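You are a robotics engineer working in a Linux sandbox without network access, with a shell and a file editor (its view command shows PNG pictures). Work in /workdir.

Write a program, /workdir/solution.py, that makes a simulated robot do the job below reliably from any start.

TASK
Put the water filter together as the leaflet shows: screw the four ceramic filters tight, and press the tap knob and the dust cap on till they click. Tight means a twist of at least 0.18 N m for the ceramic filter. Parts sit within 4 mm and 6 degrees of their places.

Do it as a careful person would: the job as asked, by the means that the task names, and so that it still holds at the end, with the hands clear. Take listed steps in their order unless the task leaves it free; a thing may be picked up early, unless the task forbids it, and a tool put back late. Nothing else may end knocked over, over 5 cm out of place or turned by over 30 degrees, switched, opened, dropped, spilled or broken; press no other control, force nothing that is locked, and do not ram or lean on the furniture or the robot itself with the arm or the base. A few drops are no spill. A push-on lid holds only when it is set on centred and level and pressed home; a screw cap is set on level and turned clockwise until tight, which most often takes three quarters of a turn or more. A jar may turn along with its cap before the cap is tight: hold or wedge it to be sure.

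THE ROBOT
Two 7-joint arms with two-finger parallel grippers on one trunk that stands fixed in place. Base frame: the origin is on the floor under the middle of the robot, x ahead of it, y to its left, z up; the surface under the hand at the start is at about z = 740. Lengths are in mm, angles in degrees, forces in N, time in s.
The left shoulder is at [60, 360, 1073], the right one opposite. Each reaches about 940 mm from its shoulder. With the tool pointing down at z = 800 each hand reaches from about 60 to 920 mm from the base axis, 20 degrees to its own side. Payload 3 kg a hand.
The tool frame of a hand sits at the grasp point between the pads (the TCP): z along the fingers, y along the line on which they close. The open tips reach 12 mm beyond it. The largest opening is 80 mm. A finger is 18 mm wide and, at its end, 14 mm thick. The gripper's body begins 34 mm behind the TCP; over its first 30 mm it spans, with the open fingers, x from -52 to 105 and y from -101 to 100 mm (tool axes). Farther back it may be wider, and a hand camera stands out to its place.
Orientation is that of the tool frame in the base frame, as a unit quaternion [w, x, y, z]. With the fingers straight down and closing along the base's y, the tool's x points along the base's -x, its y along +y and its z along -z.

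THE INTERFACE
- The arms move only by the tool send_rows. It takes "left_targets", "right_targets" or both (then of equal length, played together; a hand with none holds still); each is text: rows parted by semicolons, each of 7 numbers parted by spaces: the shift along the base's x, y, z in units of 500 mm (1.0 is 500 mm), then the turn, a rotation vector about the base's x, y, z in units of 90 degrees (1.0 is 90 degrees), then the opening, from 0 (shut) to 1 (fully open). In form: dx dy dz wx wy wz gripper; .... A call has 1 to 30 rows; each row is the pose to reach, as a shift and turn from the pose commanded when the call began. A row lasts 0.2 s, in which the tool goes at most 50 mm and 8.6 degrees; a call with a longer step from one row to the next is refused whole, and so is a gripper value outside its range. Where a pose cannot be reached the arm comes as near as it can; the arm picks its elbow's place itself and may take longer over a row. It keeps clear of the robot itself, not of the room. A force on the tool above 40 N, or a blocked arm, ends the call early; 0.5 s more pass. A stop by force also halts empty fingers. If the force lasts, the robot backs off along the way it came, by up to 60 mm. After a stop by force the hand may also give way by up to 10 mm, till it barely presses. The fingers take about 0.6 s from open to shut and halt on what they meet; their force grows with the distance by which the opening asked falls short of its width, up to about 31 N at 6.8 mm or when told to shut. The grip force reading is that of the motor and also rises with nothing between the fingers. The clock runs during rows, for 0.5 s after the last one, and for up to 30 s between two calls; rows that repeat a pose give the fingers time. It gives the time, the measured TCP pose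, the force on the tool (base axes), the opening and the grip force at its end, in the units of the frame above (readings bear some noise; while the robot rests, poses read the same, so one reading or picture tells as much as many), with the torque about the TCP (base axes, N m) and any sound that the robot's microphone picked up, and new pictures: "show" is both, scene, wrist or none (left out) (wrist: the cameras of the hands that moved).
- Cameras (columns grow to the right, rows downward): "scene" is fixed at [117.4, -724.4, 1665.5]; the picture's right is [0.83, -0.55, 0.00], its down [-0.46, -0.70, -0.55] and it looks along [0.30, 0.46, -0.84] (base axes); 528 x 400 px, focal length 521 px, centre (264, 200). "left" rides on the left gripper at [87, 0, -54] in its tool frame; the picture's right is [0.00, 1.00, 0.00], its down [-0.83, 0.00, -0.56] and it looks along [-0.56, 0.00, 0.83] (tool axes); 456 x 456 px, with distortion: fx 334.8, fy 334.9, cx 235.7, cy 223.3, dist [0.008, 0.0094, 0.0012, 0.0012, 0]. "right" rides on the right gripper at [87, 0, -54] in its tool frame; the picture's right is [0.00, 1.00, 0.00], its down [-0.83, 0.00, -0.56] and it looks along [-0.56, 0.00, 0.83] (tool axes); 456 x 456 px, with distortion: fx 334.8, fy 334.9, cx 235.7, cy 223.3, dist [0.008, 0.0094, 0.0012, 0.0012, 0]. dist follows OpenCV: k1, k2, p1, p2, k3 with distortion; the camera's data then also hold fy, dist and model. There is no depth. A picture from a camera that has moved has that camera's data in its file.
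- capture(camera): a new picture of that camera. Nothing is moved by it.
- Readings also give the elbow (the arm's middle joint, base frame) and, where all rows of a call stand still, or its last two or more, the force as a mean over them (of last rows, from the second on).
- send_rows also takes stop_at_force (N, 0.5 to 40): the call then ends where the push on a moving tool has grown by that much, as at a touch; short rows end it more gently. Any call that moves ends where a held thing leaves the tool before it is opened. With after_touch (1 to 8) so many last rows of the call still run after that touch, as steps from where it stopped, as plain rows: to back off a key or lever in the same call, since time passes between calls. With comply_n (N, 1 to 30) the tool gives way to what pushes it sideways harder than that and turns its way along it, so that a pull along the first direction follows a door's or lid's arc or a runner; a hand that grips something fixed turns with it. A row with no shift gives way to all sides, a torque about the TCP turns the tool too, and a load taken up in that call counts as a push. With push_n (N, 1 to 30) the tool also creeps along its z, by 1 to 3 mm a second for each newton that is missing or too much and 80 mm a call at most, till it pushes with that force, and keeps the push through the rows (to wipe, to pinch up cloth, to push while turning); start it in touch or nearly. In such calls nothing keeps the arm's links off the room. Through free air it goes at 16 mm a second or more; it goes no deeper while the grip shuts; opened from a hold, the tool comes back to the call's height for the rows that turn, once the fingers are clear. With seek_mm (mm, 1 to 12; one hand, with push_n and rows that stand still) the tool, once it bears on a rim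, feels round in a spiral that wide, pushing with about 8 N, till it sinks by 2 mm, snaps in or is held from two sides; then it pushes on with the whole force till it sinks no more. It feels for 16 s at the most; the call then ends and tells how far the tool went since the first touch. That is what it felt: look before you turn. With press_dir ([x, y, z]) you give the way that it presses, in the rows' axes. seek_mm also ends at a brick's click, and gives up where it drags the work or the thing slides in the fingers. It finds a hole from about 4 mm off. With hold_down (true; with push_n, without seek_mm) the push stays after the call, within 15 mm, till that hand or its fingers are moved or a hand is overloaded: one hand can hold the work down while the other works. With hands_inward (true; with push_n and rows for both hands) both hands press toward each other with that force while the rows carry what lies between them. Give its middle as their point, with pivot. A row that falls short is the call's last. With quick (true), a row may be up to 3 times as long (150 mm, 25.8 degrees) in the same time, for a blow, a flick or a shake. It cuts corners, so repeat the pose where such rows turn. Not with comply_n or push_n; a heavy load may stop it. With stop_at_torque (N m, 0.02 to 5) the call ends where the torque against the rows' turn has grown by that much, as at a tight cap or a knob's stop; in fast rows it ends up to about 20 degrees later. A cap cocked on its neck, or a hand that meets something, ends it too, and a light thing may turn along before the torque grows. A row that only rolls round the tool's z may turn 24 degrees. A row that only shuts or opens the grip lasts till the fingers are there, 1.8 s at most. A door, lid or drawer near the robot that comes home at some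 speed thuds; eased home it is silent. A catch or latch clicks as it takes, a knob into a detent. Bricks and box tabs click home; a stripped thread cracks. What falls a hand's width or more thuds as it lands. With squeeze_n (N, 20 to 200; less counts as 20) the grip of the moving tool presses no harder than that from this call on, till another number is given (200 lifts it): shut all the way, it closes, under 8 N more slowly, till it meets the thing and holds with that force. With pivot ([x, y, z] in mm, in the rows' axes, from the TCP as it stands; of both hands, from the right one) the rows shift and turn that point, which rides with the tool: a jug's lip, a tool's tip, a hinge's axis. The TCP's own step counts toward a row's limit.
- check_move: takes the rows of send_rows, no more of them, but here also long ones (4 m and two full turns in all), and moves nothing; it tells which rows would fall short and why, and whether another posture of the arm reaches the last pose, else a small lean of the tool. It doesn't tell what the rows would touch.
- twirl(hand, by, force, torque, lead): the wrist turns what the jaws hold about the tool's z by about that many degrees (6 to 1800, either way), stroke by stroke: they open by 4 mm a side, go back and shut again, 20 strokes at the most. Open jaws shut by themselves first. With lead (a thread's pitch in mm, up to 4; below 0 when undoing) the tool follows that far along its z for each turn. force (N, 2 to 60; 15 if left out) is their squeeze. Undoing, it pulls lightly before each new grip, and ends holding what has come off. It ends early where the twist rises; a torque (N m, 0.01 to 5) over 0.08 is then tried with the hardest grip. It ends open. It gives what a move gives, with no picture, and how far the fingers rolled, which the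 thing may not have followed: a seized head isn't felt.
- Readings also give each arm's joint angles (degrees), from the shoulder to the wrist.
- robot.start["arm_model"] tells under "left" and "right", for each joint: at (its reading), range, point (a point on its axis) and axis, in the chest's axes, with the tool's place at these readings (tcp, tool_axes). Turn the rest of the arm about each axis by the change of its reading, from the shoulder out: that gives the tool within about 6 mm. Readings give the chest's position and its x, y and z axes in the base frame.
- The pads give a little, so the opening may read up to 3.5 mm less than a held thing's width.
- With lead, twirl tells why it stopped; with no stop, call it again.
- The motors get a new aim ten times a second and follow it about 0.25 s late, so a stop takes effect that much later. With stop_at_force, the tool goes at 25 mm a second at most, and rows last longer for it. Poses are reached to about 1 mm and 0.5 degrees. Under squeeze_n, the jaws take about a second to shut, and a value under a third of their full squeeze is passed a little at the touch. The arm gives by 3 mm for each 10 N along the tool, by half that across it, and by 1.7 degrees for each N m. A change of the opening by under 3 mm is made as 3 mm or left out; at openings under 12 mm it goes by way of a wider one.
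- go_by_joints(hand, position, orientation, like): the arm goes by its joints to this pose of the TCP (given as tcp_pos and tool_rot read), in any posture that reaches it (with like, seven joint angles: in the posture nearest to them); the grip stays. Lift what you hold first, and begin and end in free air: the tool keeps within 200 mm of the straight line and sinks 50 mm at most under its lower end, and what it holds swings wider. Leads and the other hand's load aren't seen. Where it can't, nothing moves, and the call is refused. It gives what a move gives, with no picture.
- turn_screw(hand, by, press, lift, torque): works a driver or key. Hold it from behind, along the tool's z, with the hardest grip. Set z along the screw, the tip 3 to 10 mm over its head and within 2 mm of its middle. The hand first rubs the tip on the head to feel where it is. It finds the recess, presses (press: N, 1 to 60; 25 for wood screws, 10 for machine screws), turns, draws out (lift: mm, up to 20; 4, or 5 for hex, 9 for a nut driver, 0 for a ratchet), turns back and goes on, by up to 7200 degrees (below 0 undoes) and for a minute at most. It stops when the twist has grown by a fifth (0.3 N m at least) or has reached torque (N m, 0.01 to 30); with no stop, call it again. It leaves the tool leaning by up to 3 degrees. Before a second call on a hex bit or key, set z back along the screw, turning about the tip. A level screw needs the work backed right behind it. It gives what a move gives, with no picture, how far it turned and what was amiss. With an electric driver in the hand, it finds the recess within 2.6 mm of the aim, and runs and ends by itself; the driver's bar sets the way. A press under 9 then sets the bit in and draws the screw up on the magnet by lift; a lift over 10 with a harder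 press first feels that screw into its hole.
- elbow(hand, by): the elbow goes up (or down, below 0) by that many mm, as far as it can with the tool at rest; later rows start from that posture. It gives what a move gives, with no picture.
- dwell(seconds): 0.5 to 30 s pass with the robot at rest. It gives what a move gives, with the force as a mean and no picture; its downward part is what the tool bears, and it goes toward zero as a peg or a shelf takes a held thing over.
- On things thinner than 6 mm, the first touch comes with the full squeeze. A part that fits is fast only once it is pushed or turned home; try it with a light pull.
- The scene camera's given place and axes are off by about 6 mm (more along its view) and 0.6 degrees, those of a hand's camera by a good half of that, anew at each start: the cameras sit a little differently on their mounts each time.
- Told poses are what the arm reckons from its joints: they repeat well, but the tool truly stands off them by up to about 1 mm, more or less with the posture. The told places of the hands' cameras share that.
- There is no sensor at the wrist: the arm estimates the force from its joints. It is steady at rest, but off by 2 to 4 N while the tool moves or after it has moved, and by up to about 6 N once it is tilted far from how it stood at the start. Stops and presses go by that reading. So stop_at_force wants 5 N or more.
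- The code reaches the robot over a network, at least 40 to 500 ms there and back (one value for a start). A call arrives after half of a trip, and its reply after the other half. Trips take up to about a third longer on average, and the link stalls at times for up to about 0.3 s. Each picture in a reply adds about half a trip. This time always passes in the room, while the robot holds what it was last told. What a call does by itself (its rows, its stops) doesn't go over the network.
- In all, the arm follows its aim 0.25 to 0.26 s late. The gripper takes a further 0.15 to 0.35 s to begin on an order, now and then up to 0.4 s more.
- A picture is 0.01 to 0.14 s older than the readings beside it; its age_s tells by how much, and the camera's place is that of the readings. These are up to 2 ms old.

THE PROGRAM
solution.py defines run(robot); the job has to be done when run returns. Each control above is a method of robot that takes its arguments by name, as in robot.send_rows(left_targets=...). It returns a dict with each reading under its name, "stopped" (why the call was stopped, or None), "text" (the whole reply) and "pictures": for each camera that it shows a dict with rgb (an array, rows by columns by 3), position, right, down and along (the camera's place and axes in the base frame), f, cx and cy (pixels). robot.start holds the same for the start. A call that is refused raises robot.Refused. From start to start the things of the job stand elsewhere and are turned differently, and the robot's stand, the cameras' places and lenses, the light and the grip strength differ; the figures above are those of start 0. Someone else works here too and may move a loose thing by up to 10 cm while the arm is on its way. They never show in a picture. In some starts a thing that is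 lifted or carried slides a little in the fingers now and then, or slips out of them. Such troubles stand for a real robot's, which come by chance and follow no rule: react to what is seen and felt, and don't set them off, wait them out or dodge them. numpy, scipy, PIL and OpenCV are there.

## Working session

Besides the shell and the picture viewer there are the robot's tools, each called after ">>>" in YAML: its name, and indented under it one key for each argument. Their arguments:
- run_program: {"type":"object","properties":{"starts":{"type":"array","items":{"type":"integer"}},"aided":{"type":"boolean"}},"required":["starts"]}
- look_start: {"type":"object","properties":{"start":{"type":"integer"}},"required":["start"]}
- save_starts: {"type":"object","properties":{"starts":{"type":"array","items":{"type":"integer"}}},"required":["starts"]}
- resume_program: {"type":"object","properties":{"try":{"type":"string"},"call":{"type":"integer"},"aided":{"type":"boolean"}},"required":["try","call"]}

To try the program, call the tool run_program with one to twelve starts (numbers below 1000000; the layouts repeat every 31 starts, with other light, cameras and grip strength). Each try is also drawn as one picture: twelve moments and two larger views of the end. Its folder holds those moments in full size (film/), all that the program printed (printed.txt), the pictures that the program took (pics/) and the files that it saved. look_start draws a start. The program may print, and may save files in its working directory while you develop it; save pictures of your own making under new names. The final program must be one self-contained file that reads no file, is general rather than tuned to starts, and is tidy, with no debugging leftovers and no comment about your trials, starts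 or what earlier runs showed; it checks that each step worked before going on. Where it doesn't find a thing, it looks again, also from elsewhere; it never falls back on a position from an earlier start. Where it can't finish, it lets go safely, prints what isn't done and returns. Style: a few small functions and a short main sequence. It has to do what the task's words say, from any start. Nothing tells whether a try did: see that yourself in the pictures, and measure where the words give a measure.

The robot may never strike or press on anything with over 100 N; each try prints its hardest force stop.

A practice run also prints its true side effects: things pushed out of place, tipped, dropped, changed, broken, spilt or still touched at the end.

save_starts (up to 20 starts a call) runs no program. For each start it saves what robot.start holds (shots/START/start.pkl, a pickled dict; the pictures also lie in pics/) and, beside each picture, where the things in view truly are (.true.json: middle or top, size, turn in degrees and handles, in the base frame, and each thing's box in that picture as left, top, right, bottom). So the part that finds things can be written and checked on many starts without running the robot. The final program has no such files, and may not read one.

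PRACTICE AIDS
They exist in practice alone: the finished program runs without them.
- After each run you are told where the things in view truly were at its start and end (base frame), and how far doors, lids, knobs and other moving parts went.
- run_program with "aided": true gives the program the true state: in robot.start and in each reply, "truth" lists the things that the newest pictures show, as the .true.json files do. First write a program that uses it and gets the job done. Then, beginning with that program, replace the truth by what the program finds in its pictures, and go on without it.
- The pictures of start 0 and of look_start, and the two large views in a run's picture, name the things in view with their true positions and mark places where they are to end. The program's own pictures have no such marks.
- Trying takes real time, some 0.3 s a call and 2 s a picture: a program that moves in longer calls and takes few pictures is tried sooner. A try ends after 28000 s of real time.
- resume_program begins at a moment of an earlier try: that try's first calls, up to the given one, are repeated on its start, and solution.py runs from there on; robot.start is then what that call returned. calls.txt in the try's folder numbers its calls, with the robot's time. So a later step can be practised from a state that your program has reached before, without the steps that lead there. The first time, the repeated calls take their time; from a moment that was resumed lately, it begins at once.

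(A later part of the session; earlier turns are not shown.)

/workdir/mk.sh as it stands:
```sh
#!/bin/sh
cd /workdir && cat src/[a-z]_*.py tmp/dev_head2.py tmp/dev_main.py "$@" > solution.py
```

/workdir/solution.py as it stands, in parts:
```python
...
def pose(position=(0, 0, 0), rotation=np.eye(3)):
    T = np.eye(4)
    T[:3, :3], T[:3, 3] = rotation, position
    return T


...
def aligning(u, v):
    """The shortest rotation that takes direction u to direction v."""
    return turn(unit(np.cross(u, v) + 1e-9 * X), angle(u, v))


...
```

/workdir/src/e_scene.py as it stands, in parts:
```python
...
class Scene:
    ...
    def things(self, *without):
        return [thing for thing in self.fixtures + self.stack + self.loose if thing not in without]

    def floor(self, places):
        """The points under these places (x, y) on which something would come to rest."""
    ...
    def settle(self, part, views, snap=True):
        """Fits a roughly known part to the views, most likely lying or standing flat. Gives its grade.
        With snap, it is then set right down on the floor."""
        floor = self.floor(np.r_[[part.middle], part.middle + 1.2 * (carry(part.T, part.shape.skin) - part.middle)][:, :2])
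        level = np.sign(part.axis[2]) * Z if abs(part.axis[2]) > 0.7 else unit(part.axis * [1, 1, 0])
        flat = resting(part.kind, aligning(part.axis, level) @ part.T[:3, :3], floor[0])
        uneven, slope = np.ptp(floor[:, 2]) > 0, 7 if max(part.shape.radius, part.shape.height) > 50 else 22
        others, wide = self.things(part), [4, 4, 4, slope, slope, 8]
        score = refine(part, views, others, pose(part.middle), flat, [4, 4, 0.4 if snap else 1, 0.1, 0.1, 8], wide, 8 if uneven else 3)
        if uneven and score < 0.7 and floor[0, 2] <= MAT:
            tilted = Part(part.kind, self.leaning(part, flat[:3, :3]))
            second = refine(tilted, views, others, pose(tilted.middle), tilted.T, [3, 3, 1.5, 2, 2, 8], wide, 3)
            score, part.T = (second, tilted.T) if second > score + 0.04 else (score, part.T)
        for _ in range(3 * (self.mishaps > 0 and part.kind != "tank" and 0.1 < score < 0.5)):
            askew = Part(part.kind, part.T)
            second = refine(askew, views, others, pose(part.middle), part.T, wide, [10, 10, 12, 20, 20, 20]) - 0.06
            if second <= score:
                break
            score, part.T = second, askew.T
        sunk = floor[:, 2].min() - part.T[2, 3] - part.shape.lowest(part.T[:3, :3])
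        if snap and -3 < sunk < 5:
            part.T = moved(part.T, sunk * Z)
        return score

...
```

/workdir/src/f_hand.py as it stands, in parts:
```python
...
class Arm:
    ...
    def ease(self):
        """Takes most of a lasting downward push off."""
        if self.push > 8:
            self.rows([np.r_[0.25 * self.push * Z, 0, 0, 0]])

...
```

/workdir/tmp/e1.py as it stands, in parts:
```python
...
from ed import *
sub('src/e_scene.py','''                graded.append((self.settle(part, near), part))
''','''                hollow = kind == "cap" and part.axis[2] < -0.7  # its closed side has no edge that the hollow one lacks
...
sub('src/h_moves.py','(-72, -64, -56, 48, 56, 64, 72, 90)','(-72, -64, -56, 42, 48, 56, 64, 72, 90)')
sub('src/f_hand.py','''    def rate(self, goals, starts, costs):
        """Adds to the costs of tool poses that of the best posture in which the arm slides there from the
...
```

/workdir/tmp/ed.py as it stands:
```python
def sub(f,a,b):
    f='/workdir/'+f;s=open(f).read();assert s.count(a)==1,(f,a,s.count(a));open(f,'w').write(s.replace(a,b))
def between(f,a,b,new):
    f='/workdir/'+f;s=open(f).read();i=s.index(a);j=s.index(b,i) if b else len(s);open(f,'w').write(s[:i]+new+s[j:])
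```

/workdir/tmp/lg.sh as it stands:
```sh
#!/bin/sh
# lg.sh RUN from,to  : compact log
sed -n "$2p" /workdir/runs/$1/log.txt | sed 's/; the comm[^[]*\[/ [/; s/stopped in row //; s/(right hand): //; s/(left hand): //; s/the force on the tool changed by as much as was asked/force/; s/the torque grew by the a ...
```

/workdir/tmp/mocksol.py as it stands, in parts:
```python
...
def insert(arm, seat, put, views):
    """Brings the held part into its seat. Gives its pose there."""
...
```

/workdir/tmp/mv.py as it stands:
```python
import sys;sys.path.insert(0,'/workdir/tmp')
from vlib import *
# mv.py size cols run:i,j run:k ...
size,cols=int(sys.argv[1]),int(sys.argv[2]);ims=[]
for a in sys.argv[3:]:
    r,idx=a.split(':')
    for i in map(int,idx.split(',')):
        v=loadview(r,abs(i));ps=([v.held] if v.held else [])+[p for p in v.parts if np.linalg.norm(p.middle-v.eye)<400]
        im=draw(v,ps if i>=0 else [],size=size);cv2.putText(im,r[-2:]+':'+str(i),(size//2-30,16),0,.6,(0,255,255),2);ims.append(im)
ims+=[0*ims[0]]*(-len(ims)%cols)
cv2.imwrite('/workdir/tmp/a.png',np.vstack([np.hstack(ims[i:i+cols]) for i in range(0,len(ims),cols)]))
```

>>> run_program:
  starts: [208,209,210,211,212,213]
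  aided: true

```text
start 208: the program ran to its end; ended at 1907 s after 1019 calls; force stops 0; side effects: none; picture: runs/036_start208/film.png
truly, at the start (base frame, mm): steel filter tank middle [522.0, -30.0, 819.0], turned -90.0 degrees; black cartridge middle [475.0, -238.0, 789.0], turned -93.0 degrees; beige cartridge middle [359.0, -43.0, 789.0], turned 123.0 degrees; blue filter plate middle [635.0, 152.0, 769.0], turned 79.0 degrees; red rubber washer middle [537.0, -467.0, 753.0], turned 156.0 degrees; red rubber washer middle [541.0, -520.0, 744.0], turned -86.0 degrees; red rubber washer middle [382.0, -468.0, 753.0], turned -1.0 degrees; red rubber washer middle [584.0, -139.0, 753.0], turned -137.0 degrees; clear upper tank middle [661.0, 362.0, 797.0], turned 148.0 degrees; blue filter lid middle [392.0, 260.0, 762.0], turned -90.0 degrees; white filler cup middle [421.0, 123.0, 762.0], turned -3.0 degrees; red tap knob middle [510.0, -180.0, 762.0], turned -9.0 degrees; ceramic filter middle [687.0, -100.0, 760.0], turned -78.0 degrees; ceramic filter middle [321.0, -109.0, 767.0], turned 116.0 degrees; ceramic filter middle [477.0, -610.0, 759.0], turned -84.0 degrees; ceramic filter middle [334.0, -243.0, 768.0], turned 154.0 degrees
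truly, at the end (base frame, mm): steel filter tank middle [525.0, -28.0, 819.0], turned -99.0 degrees; blue filter plate middle [542.0, -29.0, 902.0], turned 80.0 degrees; red rubber washer middle [566.0, -64.0, 897.0], turned -139.0 degrees; red rubber washer middle [507.0, -54.0, 897.0], turned 79.0 degrees; red rubber washer middle [577.0, -4.0, 897.0], turned -103.0 degrees; clear upper tank middle [543.0, -29.0, 942.0], turned 104.0 degrees; blue filter lid middle [543.0, -30.0, 997.0], turned 169.0 degrees; white filler cup middle [543.0, -31.0, 1010.0], turned 1.0 degrees; yellow felt plug middle [543.0, -31.0, 1018.0], turned -20.0 degrees; red tap knob middle [445.0, -15.0, 831.0], turned 151.0 degrees; ceramic filter middle [577.0, -5.0, 941.0], turned 36.0 degrees; ceramic filter middle [567.0, -64.0, 941.0], turned -155.0 degrees; ceramic filter middle [518.0, 5.0, 941.0], turned -136.0 degrees; ceramic filter middle [508.0, -54.0, 941.0], turned -117.0 degrees; black dust cap middle [543.0, -31.0, 1034.0], turned 27.0 degrees; green painted board middle [480.0, -30.0, 744.0], turned -90.0 degrees
Trouble: the knob is not where it was
Trouble: the right arm finds no free way
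Trouble: the hand did not get to the filter
Trouble: the hand did not get to the filter
Trouble: the filter could not be gripped where it was
The water filter is put together.

start 209: the program ran to its end; ended at 1804 s after 831 calls; force stops 0; side effects: none; picture: runs/036_start209/film.png
truly, at the start (base frame, mm): steel filter tank middle [573.0, -30.0, 819.0], turned -90.0 degrees; black cartridge middle [546.0, 95.0, 789.0], turned -144.0 degrees; beige cartridge middle [639.0, -584.0, 780.0], turned -136.0 degrees; blue filter plate middle [733.0, 183.0, 767.0], turned -86.0 degrees; red rubber washer middle [524.0, -158.0, 753.0], turned -157.0 degrees; red rubber washer middle [395.0, -94.0, 753.0], turned 104.0 degrees; red rubber washer middle [348.0, -245.0, 752.0], turned 176.0 degrees; red rubber washer middle [394.0, -361.0, 753.0], turned 121.0 degrees; clear upper tank middle [585.0, 455.0, 796.0], turned 17.0 degrees; blue filter lid middle [442.0, 260.0, 762.0], turned -90.0 degrees; white filler cup middle [417.0, 74.0, 762.0], turned 179.0 degrees; yellow felt plug middle [575.0, 241.0, 766.0], turned 27.0 degrees; red tap knob middle [344.0, -88.0, 755.0], turned 161.0 degrees; ceramic filter middle [382.0, -185.0, 767.0], turned -46.0 degrees; ceramic filter middle [551.0, -290.0, 767.0], turned -107.0 degrees; ceramic filter middle [680.0, -489.0, 767.0], turned 38.0 degrees
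truly, at the end (base frame, mm): steel filter tank middle [572.0, -27.0, 819.0], turned -89.0 degrees; blue filter plate middle [590.0, -28.0, 902.0], turned -90.0 degrees; red rubber washer middle [560.0, -59.0, 897.0], turned 87.0 degrees; red rubber washer middle [619.0, -58.0, 897.0], turned -99.0 degrees; red rubber washer middle [620.0, 2.0, 897.0], turned 164.0 degrees; clear upper tank middle [590.0, -29.0, 942.0], turned -118.0 degrees; blue filter lid middle [591.0, -29.0, 997.0], turned -106.0 degrees; white filler cup middle [590.0, -28.0, 1010.0], turned -163.0 degrees; yellow felt plug middle [590.0, -27.0, 1018.0], turned -8.0 degrees; red tap knob middle [491.0, -28.0, 831.0], turned -123.0 degrees; ceramic filter middle [620.0, -59.0, 941.0], turned -46.0 degrees; ceramic filter middle [560.0, -58.0, 941.0], turned -126.0 degrees; ceramic filter middle [620.0, 1.0, 941.0], turned -112.0 degrees; ceramic filter middle [560.0, 2.0, 941.0], turned -83.0 degrees; black dust cap middle [590.0, -28.0, 1034.0], turned -110.0 degrees; green painted board middle [531.0, -30.0, 744.0], turned -90.0 degrees
Trouble: the hand did not get to the knob
The water filter is put together.

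start 210: the program ran to its end; ended at 1809 s after 893 calls; force stops 1, the hardest at 40 N; side effects: none; picture: runs/036_start210/film.png
truly, at the start (base frame, mm): steel filter tank middle [468.0, 126.0, 819.0], turned -90.0 degrees; black cartridge middle [386.0, -23.0, 789.0], turned -62.0 degrees; beige cartridge middle [308.0, -35.0, 789.0], turned -151.0 degrees; blue filter plate middle [608.0, 321.0, 769.0], turned -10.0 degrees; red rubber washer middle [585.0, -372.0, 744.0], turned 41.0 degrees; red rubber washer middle [484.0, -338.0, 751.0], turned -121.0 degrees; red rubber washer middle [275.0, 24.0, 753.0], turned 176.0 degrees; red rubber washer middle [399.0, -353.0, 744.0], turned -156.0 degrees; clear upper tank middle [560.0, 548.0, 797.0], turned -40.0 degrees; red tap knob middle [254.0, -191.0, 762.0], turned -93.0 degrees; ceramic filter middle [404.0, -299.0, 767.0], turned -13.0 degrees; ceramic filter middle [318.0, -136.0, 767.0], turned 140.0 degrees; ceramic filter middle [359.0, -236.0, 767.0], turned 103.0 degrees; ceramic filter middle [456.0, -94.0, 767.0], turned 170.0 degrees; black dust cap middle [280.0, -327.0, 759.0], turned -88.0 degrees; filter leaflet middle [760.0, -212.0, 873.0], turned -96.0 degrees
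truly, at the end (base frame, mm): steel filter tank middle [468.0, 126.0, 819.0], turned -92.0 degrees; blue filter plate middle [488.0, 125.0, 902.0], turned -91.0 degrees; red rubber washer middle [518.0, 155.0, 897.0], turned 100.0 degrees; red rubber washer middle [456.0, 96.0, 897.0], turned 158.0 degrees; red rubber washer middle [517.0, 95.0, 897.0], turned -97.0 degrees; clear upper tank middle [488.0, 124.0, 942.0], turned -71.0 degrees; blue filter lid middle [488.0, 125.0, 997.0], turned -135.0 degrees; white filler cup middle [487.0, 125.0, 1010.0], turned 31.0 degrees; red tap knob middle [388.0, 129.0, 831.0], turned -165.0 degrees; ceramic filter middle [518.0, 155.0, 941.0], turned -117.0 degrees; ceramic filter middle [457.0, 96.0, 941.0], turned -113.0 degrees; ceramic filter middle [458.0, 156.0, 941.0], turned -123.0 degrees; ceramic filter middle [517.0, 95.0, 941.0], turned -101.0 degrees; black dust cap middle [487.0, 125.0, 1034.0], turned -29.0 degrees; green painted board middle [426.0, 126.0, 744.0], turned -90.0 degrees
Trouble: the washer does not sit as it should
Trouble: the washer does not sit as it should
Trouble: the hand did not get to the washer
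The water filter is put together.

start 211: the program ran to its end; ended at 1832 s after 822 calls; force stops 1, the hardest at 40 N; side effects: none; picture: runs/036_start211/film.png
truly, at the start (base frame, mm): steel filter tank middle [572.0, 20.0, 819.0], turned -90.0 degrees; black cartridge middle [429.0, -278.0, 789.0], turned 59.0 degrees; beige cartridge middle [360.0, -414.0, 789.0], turned 154.0 degrees; blue filter plate middle [668.0, 263.0, 769.0], turned -1.0 degrees; red rubber washer middle [702.0, 21.0, 753.0], turned 49.0 degrees; red rubber washer middle [344.0, -232.0, 750.0], turned -123.0 degrees; red rubber washer middle [419.0, -67.0, 753.0], turned 167.0 degrees; red rubber washer middle [600.0, -503.0, 744.0], turned 126.0 degrees; clear upper tank middle [645.0, 462.0, 797.0], turned -113.0 degrees; blue filter lid middle [439.0, 276.0, 762.0], turned -4.0 degrees; white filler cup middle [375.0, 441.0, 762.0], turned 78.0 degrees; yellow felt plug middle [486.0, 470.0, 766.0], turned -30.0 degrees; red tap knob middle [461.0, -491.0, 753.0], turned -114.0 degrees; ceramic filter middle [684.0, -422.0, 767.0], turned -174.0 degrees; ceramic filter middle [650.0, -139.0, 767.0], turned 60.0 degrees; ceramic filter middle [530.0, -286.0, 767.0], turned -96.0 degrees
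truly, at the end (base frame, mm): steel filter tank middle [573.0, 24.0, 819.0], turned -94.0 degrees; blue filter plate middle [592.0, 23.0, 902.0], turned -4.0 degrees; red rubber washer middle [619.0, -10.0, 897.0], turned 1.0 degrees; red rubber washer middle [559.0, -5.0, 897.0], turned -88.0 degrees; red rubber washer middle [624.0, 50.0, 897.0], turned -178.0 degrees; clear upper tank middle [591.0, 23.0, 942.0], turned 138.0 degrees; blue filter lid middle [592.0, 22.0, 997.0], turned -23.0 degrees; white filler cup middle [592.0, 22.0, 1010.0], turned -2.0 degrees; yellow felt plug middle [591.0, 22.0, 1018.0], turned -89.0 degrees; red tap knob middle [493.0, 29.0, 831.0], turned 129.0 degrees; ceramic filter middle [624.0, 50.0, 941.0], turned -36.0 degrees; ceramic filter middle [619.0, -9.0, 941.0], turned 24.0 degrees; ceramic filter middle [564.0, 55.0, 941.0], turned 52.0 degrees; ceramic filter middle [560.0, -5.0, 941.0], turned -130.0 degrees; black dust cap middle [592.0, 22.0, 1034.0], turned 149.0 degrees; green painted board middle [531.0, 20.0, 744.0], turned -90.0 degrees
Trouble: the cup is not where it was
The water filter is put together.

start 212: the program ran to its end; ended at 1655 s after 780 calls; force stops 0; side effects: none; picture: runs/036_start212/film.png
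truly, at the start (base frame, mm): steel filter tank middle [472.0, 70.0, 819.0], turned -90.0 degrees; black cartridge middle [294.0, -262.0, 789.0], turned -136.0 degrees; beige cartridge middle [357.0, -260.0, 789.0], turned 96.0 degrees; blue filter plate middle [595.0, 258.0, 769.0], turned 100.0 degrees; red rubber washer middle [276.0, -159.0, 753.0], turned 4.0 degrees; red rubber washer middle [478.0, -233.0, 753.0], turned 61.0 degrees; red rubber washer middle [407.0, -49.0, 753.0], turned 93.0 degrees; red rubber washer middle [408.0, -332.0, 753.0], turned 169.0 degrees; clear upper tank middle [581.0, 513.0, 795.0], turned 71.0 degrees; blue filter lid middle [342.0, 360.0, 762.0], turned -90.0 degrees; white filler cup middle [398.0, 491.0, 762.0], turned 98.0 degrees; yellow felt plug middle [326.0, 595.0, 757.0], turned 142.0 degrees; red tap knob middle [363.0, -41.0, 762.0], turned -17.0 degrees; ceramic filter middle [571.0, -336.0, 768.0], turned 99.0 degrees; ceramic filter middle [584.0, -231.0, 768.0], turned -166.0 degrees; ceramic filter middle [462.0, -433.0, 758.0], turned -76.0 degrees
truly, at the end (base frame, mm): steel filter tank middle [472.0, 73.0, 819.0], turned -90.0 degrees; blue filter plate middle [491.0, 73.0, 902.0], turned 90.0 degrees; red rubber washer middle [461.0, 43.0, 897.0], turned 35.0 degrees; red rubber washer middle [522.0, 42.0, 897.0], turned 106.0 degrees; red rubber washer middle [521.0, 103.0, 897.0], turned -144.0 degrees; clear upper tank middle [490.0, 73.0, 942.0], turned 27.0 degrees; blue filter lid middle [491.0, 74.0, 997.0], turned -134.0 degrees; white filler cup middle [491.0, 73.0, 1010.0], turned 38.0 degrees; yellow felt plug middle [491.0, 74.0, 1018.0], turned 63.0 degrees; red tap knob middle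 [391.0, 73.0, 831.0], turned -161.0 degrees; ceramic filter middle [461.0, 103.0, 941.0], turned -55.0 degrees; ceramic filter middle [521.0, 103.0, 941.0], turned -53.0 degrees; ceramic filter middle [521.0, 43.0, 941.0], turned -116.0 degrees; ceramic filter middle [461.0, 43.0, 941.0], turned 14.0 degrees; black dust cap middle [491.0, 73.0, 1034.0], turned 110.0 degrees; green painted board middle [430.0, 71.0, 744.0], turned -90.0 degrees
Trouble: the washer is not where it was
The water filter is put together.

start 213: the program ran to its end; ended at 1940 s after 856 calls; force stops 0; side effects: none; picture: runs/036_start213/film.png
truly, at the start (base frame, mm): steel filter tank middle [672.0, 20.0, 819.0], turned -90.0 degrees; black cartridge middle [731.0, -221.0, 789.0], turned -86.0 degrees; beige cartridge middle [565.0, -283.0, 789.0], turned -153.0 degrees; blue filter plate middle [798.0, 253.0, 769.0], turned 98.0 degrees; red rubber washer middle [552.0, -417.0, 753.0], turned -175.0 degrees; red rubber washer middle [447.0, -54.0, 752.0], turned 133.0 degrees; red rubber washer middle [453.0, -418.0, 753.0], turned 106.0 degrees; red rubber washer middle [795.0, -427.0, 753.0], turned 176.0 degrees; clear upper tank middle [806.0, 454.0, 795.0], turned 77.0 degrees; blue filter lid middle [504.0, 260.0, 762.0], turned -168.0 degrees; white filler cup middle [495.0, 106.0, 762.0], turned 158.0 degrees; yellow felt plug middle [581.0, 536.0, 757.0], turned 74.0 degrees; red tap knob middle [626.0, -326.0, 762.0], turned 152.0 degrees; ceramic filter middle [686.0, -472.0, 758.0], turned 101.0 degrees; ceramic filter middle [455.0, -300.0, 767.0], turned 8.0 degrees; ceramic filter middle [648.0, -192.0, 767.0], turned -14.0 degrees
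truly, at the end (base frame, mm): steel filter tank middle [676.0, 21.0, 819.0], turned -89.0 degrees; blue filter plate middle [694.0, 20.0, 902.0], turned 91.0 degrees; red rubber washer middle [724.0, 50.0, 897.0], turned -113.0 degrees; red rubber washer middle [723.0, -9.0, 897.0], turned 32.0 degrees; red rubber washer middle [664.0, -10.0, 897.0], turned 145.0 degrees; red rubber washer middle [664.0, 50.0, 897.0], turned -97.0 degrees; clear upper tank middle [694.0, 21.0, 942.0], turned 42.0 degrees; blue filter lid middle [694.0, 21.0, 997.0], turned 178.0 degrees; white filler cup middle [693.0, 21.0, 1010.0], turned 156.0 degrees; yellow felt plug middle [692.0, 21.0, 1018.0], turned 23.0 degrees; red tap knob middle [596.0, 19.0, 831.0], turned 140.0 degrees; ceramic filter middle [724.0, -9.0, 941.0], turned -26.0 degrees; ceramic filter middle [724.0, 51.0, 941.0], turned -33.0 degrees; ceramic filter middle [664.0, 50.0, 941.0], turned -121.0 degrees; ceramic filter middle [664.0, -10.0, 941.0], turned -31.0 degrees; black dust cap middle [693.0, 21.0, 1034.0], turned -42.0 degrees
Trouble: the black slipped
Trouble: the fingers did not get hold of the washer
Trouble: the fingers did not get hold of the plug
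The water filter is put together.
```

```bash
cd /workdir; r=036_start210; for n in $(grep -n "TROUBLE" runs/$r/log.txt | cut -d: -f1); do echo "-- $r"; ./tmp/lg.sh $r $((n-11)),$((n+1)) 150 | grep -v "==\|truth-est" ; done
```

```text
-- 036_start210
 129 put 2.32 True [516. 157. 893.] [ 43.  31.   7.  92.  -6.  57. -41.]
v53 130 grasp washer 0.83 [ 0. -0. -0.  0. -0.  0.] opening 28.4
 131 base plate 0.61 [ 0.4 -2.3 -0.4  0.   0.   0.3]
 131 turn [ 0.   0.  -0.2  0.  -0.  -0. ]
v54 131 grasp washer 0.85 [ 0. -0. -0. -0.  0. -0.] opening 28.4
 132 base plate 0.61 [ 0.2 -0.1  0.   0.   0.   0. ]
 132 turn [-0.   0.  -0.1  0.  -0.   0. ]
 132 down [-0.5 -0.5  1.1 -0.1 -0.2  0. ] 4.6
v55v56 133 inspect washer 0.71 [-2.9  2.5 -1.3  1.6 -0.2  0. ]
 133 TROUBLE the washer does not sit as it should
v57v58v59v60 139 base plate 0.69 [-2.2  1.9 -0.1 -0.   0.   1. ]
-- 036_start210
 149 put 1.02 True [454. 155. 892.] [ 44.  24.   9. 103.  -5.  54. -37.]
v68 151 grasp washer 0.62 [-0.6 -0.2  0.6  3.2 -0.2  0. ] opening 28.2
 152 base plate 0.66 [-0.3 -0.7 -0.1 -0.   0.   0.2]
 152 turn [ 0.   0.  -0.2  0.  -0.  -0.1]
v69 152 grasp washer 0.8 [ 0.  -0.   0.   0.1  0.   0. ] opening 28.2
 154 base plate 0.59 [ 0.  -0.3  0.3  0.   0.   0. ]
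 154 turn [-0.   0.1 -0.  -0.   0.  -0. ]
 154 down [ 0.5  0.6  1.   0.2 -0.3  0.4] 6.1
v70v71 154 inspect washer 0.85 [3.8 1.2 0.  0.  0.  0. ]
 154 TROUBLE the washer does not sit as it should
v72v73v74v75 161 base plate 0.7 [ 3.1  1.5 -0.  -0.  -0.  -1.6]
-- 036_start210
v84 171 grasp washer 0.77 [ 0.  -0.  -0.  -0.   0.1 -0. ] opening 28.1
 172 base plate 0.66 [ 0.1  0.1  0.1 -0.   0.  -0. ]
 172 turn [ 0.  -0.  -0.1 -0.  -0.   0. ]
 172 down [-0.3 -0.5  0.4 -0.  -0.1  0.1] 6.4
v85v86 173 inspect washer 0.86 [-1.2 -0.4  0.1 -0.  -0.   0. ]
 174 plan washer [ 399. -353.  744.] 8.94 7.2 right 12.0 [ 11.  -2. -14. 162.  27.  25.  48.]
v87 176 look washer 0.78 0.78 [-0.9  0.4 -0.1 -0.  -0.  -0. ]
v88 177 look washer 0.73 0.77 [ 0.7 -1.1 -2.2 -3.2 -3.4  0. ]
 177   call 293 {'force': 10} | 13 force [] [-1.4, 0.2, 2.4] [ 398.5 -355.4  754. ]
 177 TROUBLE the hand did not get to the washer
v89v90v91v92 181 base plate 0.64 [-1.7 -1.2 -1.5  0.  -0.   0.1]
```

```bash
cd /workdir; for r in 036_start210 036_start211; do grep -n "call.*force on the tool" runs/$r/log.txt | grep -v "as much as" | cut -c1-260; done; for r in runs/036*; do grep -h "base tank\|turn" $r/log.txt | head -8 | awk '{printf "%s ", $0=="" ? "" : $(NF)} END{print ""}'; done; for r in runs/036*; do awk '/==/{if(n>1)printf "%s:%d ",k,n; k=$3;n=0} / put /{n=0} / down /{n++} END{print ""}' $r/log.txt; done
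```

```text
165: 186   call 315 send_rows {} | stopped in row 1 (right hand): the force on the tool passed its limit at 40 N (the readings are [] [-0.9, 1.6, -0.1] [ 398.8 -354.7  753.1]
117: 139   call 211 send_rows {} | stopped in row 1 (right hand): the force on the tool passed its limit at 40 N (the readings are [] [-0.8, -0.2, 0.2] [563.2  51.2 904.9]
0.1] 0.1] -0.2] -0.] 0.1] 0.1] -0.1] -0.1] 
0.2] ] 0.1] ] 0.2] ] -0.3] ] 
0.1] ] -0.1] ] ] ] ] ] 
-0.] ] ] -0.1] ] -0.1] 0.1] -0.2] 
] ] -0.1] ] 0.1] -0.1] 0.1] -0.1] 
-0.3] ] 0.2] -0.1] ] -0.] ] ] 
('knob',:5 
```

```bash
cd /workdir; export OMP_NUM_THREADS=1; python tmp/mv.py 340 4 036_start210:54,55,69,70; ./tmp/lg.sh 036_start211 110,119 170;./tmp/lg.sh 036_start210 160,168 170; grep -h -B1 "inspect washer" runs/03[156]*/log.txt | grep -v "^--" | paste - - | sed 's/.*down \[\([^]]*\)\] \([^\t]*\)\t.*washer \([^ ]*\) \[\(.*\)\]/\1 \2 \4/' | awk 'NF==13{d=sqrt(($8)^2+($9)^2); printf "%.1f/%.0f/%.1f ", $3,$7,d}'
```

```text
 137 base plate 0.59 [ 0.4  0.3 -0.6  0.   0.   0. ]
 137 turn [ 0.  -0.   0.   0.   0.  -0.1]
v61 137 grasp washer 0.77 [-0.   0.  -0.  -0.1  0.1 -0. ] opening 27.7
 137      truth-est [-0.9 -0.5  0.3] tilt 1 0
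 139 base plate 0.48 [ 0.2  0.2 -0.1 -0.   0.   0.1]
 139 turn [ 0.  -0.   0.2  0.   0.  -0.1]
 139 down [ 0.5  0.4  0.1 -0.   0.1 -0.1] 1.7
 139   call 211 {} | 1 the force on the tool passed its limit at 40 N (the readings are [] [-0.8, -0.2, 0.2] [563.2  51.2 904.9]
v62v63 140 inspect washer 0.84 [ 0.1  0.6  0.   0.  -0.  -0. ]
 140 == ('washer', 'plate', (-30, -30, 11)) wall 559 call 215
 182 turn [ 0.  -0.   0.2  0.   0.   0. ]
 183 == ('washer', 'plate', (30, -30, 11)) wall 693 call 306
 185 plan washer [ 399. -353.  744.] 9.66 8.16 right 12.0 [ 11.  -2. -14. 162.  26.  26.  47.]
v93 186 look washer 0.79 0.79 [-0.4  0.5 -0.1  0.  -0.   0. ]
v94 186 look washer 0.85 0.8 [ 0.  -0.1 -0.5  0.  -0.  -0. ]
 186   call 315 {} | 1 the force on the tool passed its limit at 40 N (the readings are [] [-0.9, 1.6, -0.1] [ 398.8 -354.7  753.1]
 186 gripped 28.2 29.8 [0.7 0.  1.4]
v95 186 grasp washer 0.82 [ 0.2 -0.1 -0.9  0.1 -0.1  0. ] opening 28.2
 186      truth-est [-0.1  0.9  1.4] tilt 1 0
-0.2/4/2.8 -0.3/4/2.3 -0.1/4/2.4 1.0/5/0.6 0.2/5/0.1 0.1/4/1.9 -0.1/5/1.9 -0.5/3/0.8 -0.1/4/0.9 -0.1/4/0.9 0.7/5/0.4 0.7/5/0.4 0.8/6/1.1 0.3/4/0.2 -1.1/4/1.6 0.0/5/0.3 -0.3/5/0.7 -0.9/1/0.8 0.4/5/1.1 -0.5/3/0.7 0.4/4/1.2 10.2/-2/5.3 -0.6/4/1.2 -0.3/4/0.5 1.3/6/0.8 0.6/7/0.2 10.2/3/1.5 0.8/6/2.4 0.6/3/0.4 -0.6/2/0.8 -0.2/-1/1.2 -0.8/2/1.5 0.5/7/0.2 -0.4/5/0.2 1.6/10/0.1 -0.5/3/0.9 0.3/2/1.1 0.8/4/1.5 -0.2/2/2.3 -0.1/3/2.0 -0.1/3/1.3 -0.6/2/0.7 0.2/6/0.8 0.7/5/0.7 0.5/5/0.3 -0.7/2/0.6 2.1/8/1.6 1.1/5/3.8 1.0/6/4.0 0.4/6/1.3 0.8/6/0.9 -1.1/2/0.1 0.4/6/1.1 1.0/5/0.6 -0.6/2/0.1 0.8/5/1.2 0.6/8/0.7 0.2/5/1.1 -0.4/4/0.6 -0.7/1/0.6 -0.2/4/0.4 -0.8/3/1.2 
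```

View /workdir/tmp/a.png

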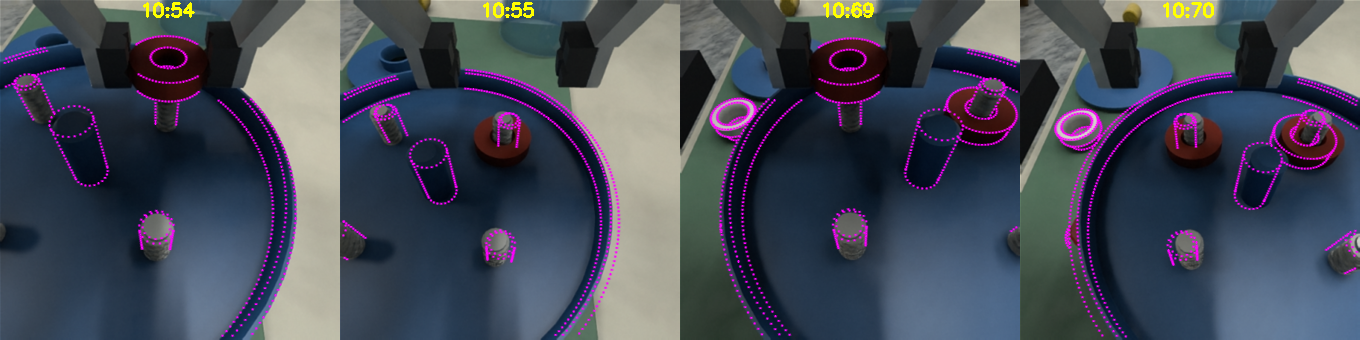

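```bash
cd /workdir; python - <<'E'
import sys;sys.path.insert(0,'tmp')
from ed import *
sub('src/f_hand.py','if self.push > 8:','if self.push > 3:')
E
r=036_start208; ./tmp/lg.sh $r 7,42 130 | grep -v "truth-est\|call\|turn"; for n in $(grep -n "TROUBLE" runs/$r/log.txt | cut -d: -f1 | tail -4); do echo "-- $r"; ./tmp/lg.sh $r $((n-5)),$((n)) 170 | grep -v "truth-est\|turn" ; done
```

```text
  93 leaflet [[[697.0, -178.0, 741.0], [709.0, -628.0, 741.0]]]
  95 plan knob [ 511. -179.  762.] 21.35 6.16 right 90.0 [ 10.  13.  12. 139.  -6.  28. -53.]
  97 plan black [ 476. -237.  789.] 10.39 1.05 right 0.0 [ 12.  -4.   4. 150.   0.  34. -11.]
v20  98 look black 0.73 0.73 [ 0.9 -0.2 -0.  -0.  -0.  -0. ]
v21  99 look black 0.63 0.58 [-0.4 -0.2 -0.2  0.   0.  -0. ]
  99 gripped 17.3 18 [-0.3  0.  -0.2]
v22  99 grasp black 0.46 [ 0.1  0.  -1.  -0.  -1.  -0. ] opening 17.3
 100 put 8.96 False [ 560. -290.  749.] [  7.  12.   1. 136.  -1.  33. -18.]
v23 101 grasp black 0.66 [ 0.  -0.1 -0.1  0.   0.   0. ] opening 17.3
 101 down [ 0.4 -0.1  1.6 -0.   0.   0.1]
 103 plan knob [ 511. -179.  762.] 21.61 5.75 right 90.0 [ 10.  13.  12. 139.  -6.  28. -53.]
v24 104 look knob 0.67 0.73 [-0.   0.4 -3.6  3.4 -0.6 -0. ]
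v25 104 look knob 0.7 0.7 [-0.  -1.   3.  -3.4  0.6  0.6]
 104 gripped 24.8 25.6 [ 0.5 -0.  -0.2]
v26 104 grasp knob 0.41 [-0.1 -0.  -0.5  0.  -0.  -0. ] opening 24.8
 105 put 15.13 False [ 480. -227.  762.] [  8.  15.  12. 146.  -9.  19. -62.]
v27 106 grasp knob 0.16 [ 0.  -0.4  0.   0.   0.  -0.1] opening 24.6
 106 down [ 0.9  0.3  2.5  0.  -0.   0.2]
 108 plan knob [ 480. -210.  762.] 15.04 2.29 right 72.0 [ 20.  13.   8. 138. -27.  41. -40.]
 109   REFUSED go_by_joints [127.0, 22.0, -82.0, 136.0, -24.0, 65.0, 62.0] -> [145.0, 70.0, -95.0, 133.0, -2.0, 42.0, 85.0] [440.0
v28v29 111 base tank 0.73 [-0.8  0.6 -0.8  0.  -0.  -0.2]
v30 113 look knob 0.27 0.33 [  0.5  -1.7   2.3 -11.5  -0.3  -0.2]
 113 TROUBLE the knob is not where it was
v31v32v33v34 118 base tank 0.72 [ 0.3 -0.7  1.7 -0.  -0.   0.1]
 124 plan knob [ 481. -216.  762.] 15.52 2.46 right 72.0 [ 51.  13. -23. 139. -17.  38. -47.]
 125   REFUSED go_by_joints [120.0, 33.0, -71.0, 127.0, -11.0, 68.0, 73.0] -> [145.0, 70.0, -95.0, 133.0, -2.0, 41.0, 85.0] [439.0
-- 036_start208
 132   REFUSED go_by_joints [137.0, 47.0, -90.0, 142.0, -14.0, 45.0, 58.0] -> [143.0, 78.0, -75.0, 134.0, 7.0, 38.0, 98.0] [412.0, 19.0, 917.0] the right arm refused: it 
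 133   REFUSED go_by_joints [137.0, 47.0, -90.0, 142.0, -14.0, 45.0, 58.0] -> [149.0, 71.0, -95.0, 132.0, -1.0, 47.0, 86.0] [405.0, 32.0, 1087.0] the right arm refused: i
 134   REFUSED go_by_joints [144.0, 56.0, -101.0, 118.0, -18.0, 55.0, 86.0] -> [139.0, 79.0, -71.0, 139.0, 7.0, 29.0, 100.0] [440.0, -28.0, 887.0] the right arm refused: 
 135   REFUSED go_by_joints [145.0, 53.0, -103.0, 115.0, -21.0, 57.0, 85.0] -> [139.0, 91.0, -86.0, 122.0, 25.0, 48.0, 77.0] [440.0, 72.0, 997.0] the right arm refused: i
 136   REFUSED go_by_joints [148.0, 36.0, -105.0, 102.0, -36.0, 70.0, 84.0] -> [142.0, 66.0, -96.0, 110.0, -4.0, 60.0, 79.0] [391.0, 128.0, 1171.0] the right arm refused:
 136 TROUBLE the right arm finds no free way
-- 036_start208
 272 == ('filter', 'plate', (30, -30, 19)) wall 1383 call 660
 274 plan filter [688. -98. 761.] 31.61 15.95 right 116.0 [   9.   65.   23.   56.  -15.   91. -165.]
v138 275 look filter 0.67 0.67 [ 0.  -1.7 -0.7 -9.4 -2.6 -0.4]
v139 276 look filter 0.54 0.5 [  0.3  -0.    0.1 -10.5  -2.3   0.6]
 276   call 668 {'force': 10} | 9 force [] [2.9, 2.2, 1.8] [ 663.4 -101.8  775. ]
 276 TROUBLE the hand did not get to the filter
-- 036_start208
 282 == ('filter', 'plate', (30, -30, 19)) wall 1415 call 685
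 284 plan filter [688. -99. 761.] 21.9 20.32 right 64.0 [-28.  43.  42. 123. -29.   2.  23.]
v144 285 look filter 0.71 0.71 [ -0.2  -1.1  -1.5 -10.6  -1.6   0.9]
 285   call 691 {'force': 10} | 9 force [] [2.2, 2.5, -1.3] [ 674.1 -120.   805.3]
 285 TROUBLE the hand did not get to the filter
-- 036_start208
v145v146v147v148 288 base plate 0.76 [-2.7 -7.1 -1.5 -0.  -0.  -4.6]
 290 == ('filter', 'plate', (30, -30, 19)) wall 1446 call 705
 294 shove filter [689. -99. 759.] 39.5 right [751. -87. 765.] [702. -98. 765.]
 294   call 709 {'force': 12} | 5 force [] [4.7, 3.5, 0.0] [740.8 -90.5 769. ]
 294 TROUBLE the filter could not be gripped where it was
```

```bash
cd /workdir; export OMP_NUM_THREADS=1; python tmp/mv.py 340 4 036_start208:138,139,144,145,27,30,31,32; n=$(grep -n "shove filter" runs/036_start208/log.txt | cut -d: -f1); ./tmp/lg.sh 036_start208 $n,$((n+22)) 140 | grep -v "truth-est\|turn\|call"; ./tmp/lg.sh 036_start208 43,90 140 | grep -v "truth-est\|turn\|call\|REFUSED" | head -24
```

```text
 294 shove filter [689. -99. 759.] 39.5 right [751. -87. 765.] [702. -98. 765.]
 294 TROUBLE the filter could not be gripped where it was
v149v150v151v152 298 base plate 0.78 [-0.1  0.1  1.6  0.  -0.   0. ]
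v153v154v155v156v157v158v159v160v161v162 311 base plate 0.78 [-0.6 -0.2  1.3  0.  -0.   0. ]
 331 plan filter [ 669. -104.  767.] 24.84 9.6 right 90.0 [15. 40. -2. 93. 33. 58. -6.]
v163 333 look filter 0.69 0.69 [-0.8 -1.1 -0.5  0.2 -0.3 -0.8]
v164 334 look filter 0.68 0.66 [-0.1 -0.1  0.4  0.   0.1 -0. ]
 334 gripped 35.9 37.4 [-0.1  0.   2.7]
v165 334 grasp filter 0.65 [ 0.  -0.2 -0.1  0.   0.   0. ] opening 35.9
 335 put 15.22 False [ 555. -210.  768.] [ -2.  16.  16. 141. -11.  24.  -6.]
v166 336 grasp filter 0.62 [-0.   0.  -0.   0.  -0.  -0.1] opening 35.9
 336 down [ 0.3  0.3 -1.5  0.1 -0.2  0.1]
 342 plan filter [ 520. -230.  768.] 9.94 6.06 right 90.0 [-10.   7.  24. 148.  -7.  26. -10.]
v167 343 look filter 0.71 0.71 [ 2.9 -3.3 -0.1  0.  -0.   0.1]
v168 343 look filter 0.68 0.64 [ 0.3 -0.  -0.6  0.  -0.  -0. ]
 343 gripped 25.1 25.6 [0.3 0.  0.3]
v169 343 grasp filter 0.42 [ 0.  -0.  -0.5  0.  -0.  -0. ] opening 25.1
v35v36 128 base tank 0.79 [-0.2  0.6 -1.6  0.   0.  -0.1]
v37 129 look knob 0.63 0.69 [-0.3  0.4 -2.4 -0.4 -0.  -0.5]
v38 129 look knob 0.64 0.62 [-0.  -0.3  1.6  0.4 -0.   0.3]
 129 gripped 25.0 25.6 [ 0.3  0.  -0.4]
v39 129 grasp knob 0.61 [-0.1 -0.  -0.   0.  -0.  -0. ] opening 25.0
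 129 put 14.04 True [442. -29. 812.] [139.  79. -71. 139.   7.  29. 100.]
 136 TROUBLE the right arm finds no free way
v40 138 grasp knob 0.57 [-0.  -0.1  0.1  0.  -0.  -0. ] opening 25.0
 138 down [ 0.6 -0.2 -0.5 -0.   0.1  0. ]
v41v42v43v44 143 base tank 0.71 [ 0.5 -1.6  1.1 -0.   0.   0.2]
 151 plan knob [340.  48. 762.] 16.5 12.15 right 72.0 [  53.   26.    9.  115.  -17.   59. -165.]
v45v46 154 base tank 0.62 [ 0.   1.3 -1.3  0.   0.   0.2]
v47 155 look knob 0.74 0.74 [ 0.2  1.8 -0.6  0.  -0.   1. ]
v48 155 look knob 0.7 0.64 [ 0.  -0.2 -0.1  0.  -0.  -0.3]
 155 gripped 25.0 25.6 [0.2 0.  2.8]
v49 155 grasp knob 0.28 [-0.6  0.2  2.2 -0.2  6.8  0. ] opening 25.0
 155 put 2.3 True [443. -30. 812.] [ 55.  23.   5. 127. -69.  76. -31.]
v50 157 grasp knob 0.59 [-0.5 -0.   0.3  0.  -0.  -0. ] opening 25.0
 159 base tank 0.53 [ 0.3 -0.1 -0.2  0.   0.  -0.1]
v51 160 grasp knob 0.59 [-0.2 -0.   0.1 -0.  -0.  -0. ] opening 25.0
 162 base tank 0.49 [ 0. -0.  0.  0.  0. -0.]
 163 down [ 0.7 -1.  15.3 -0.2 -0.4  0.1] -0.4
 163 down [ 0.4 -0.9 14.6 -0.2 -0.2  0.1] -1.6
 163 down [ 0.8  0.6 16.3 -0.1  0.   0.2] -0.5
```

View /workdir/tmp/a.png

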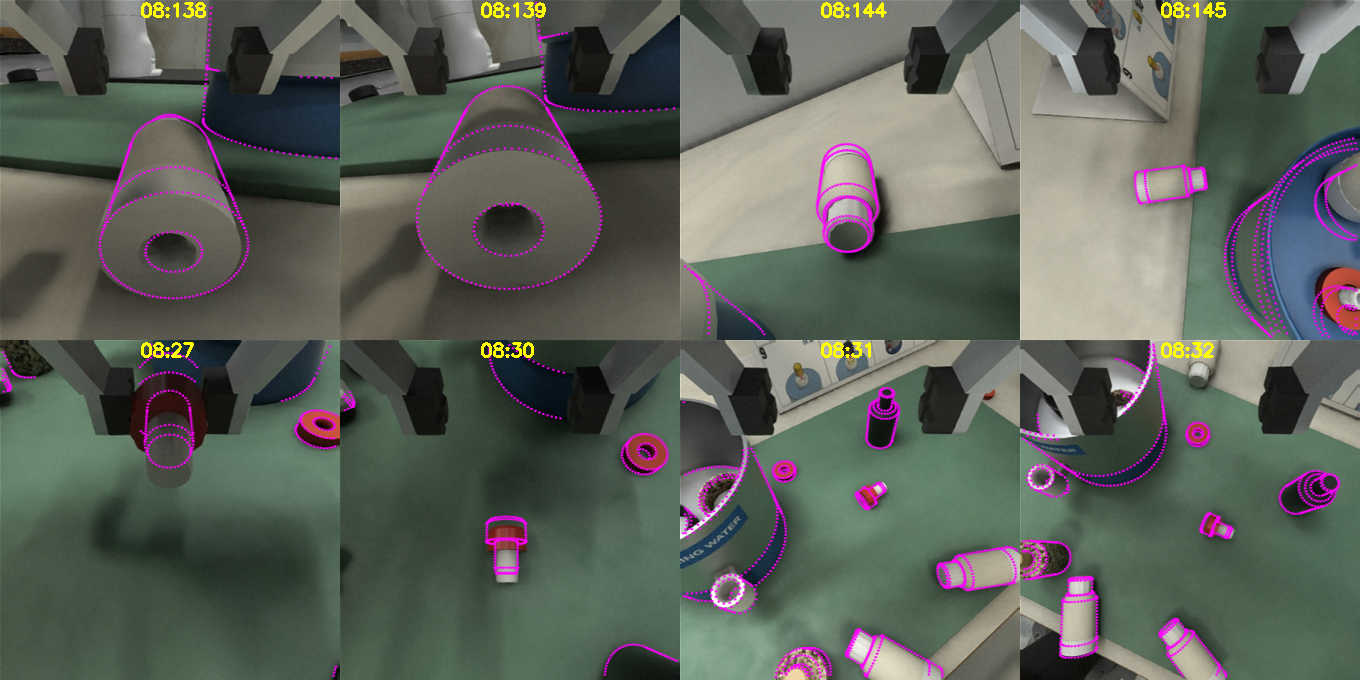

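```bash
cd /workdir; python - <<'E'
import sys;sys.path.insert(0,'tmp')
from ed import *
sub('src/e_scene.py','''        others, wide = self.things(part), [4, 4, 4, slope, slope, 8]
''','''        others, wide, rotation = self.things(part), [4, 4, 4, slope, slope, 8], part.T[:3, :3]
''')
sub('src/e_scene.py','''        sunk = floor[:, 2].min()''','''        if len(part.shape.solids) == 1:  # a round part keeps its roll, and with it the grip that is planned on it
            part.T = pose(part.T[:3, 3], aligning(rotation @ Z, part.axis) @ rotation)
        sunk = floor[:, 2].min()''')
E
./mk.sh; python -c "import ast;ast.parse(open('solution.py').read())"
```

```text
(no output)
```

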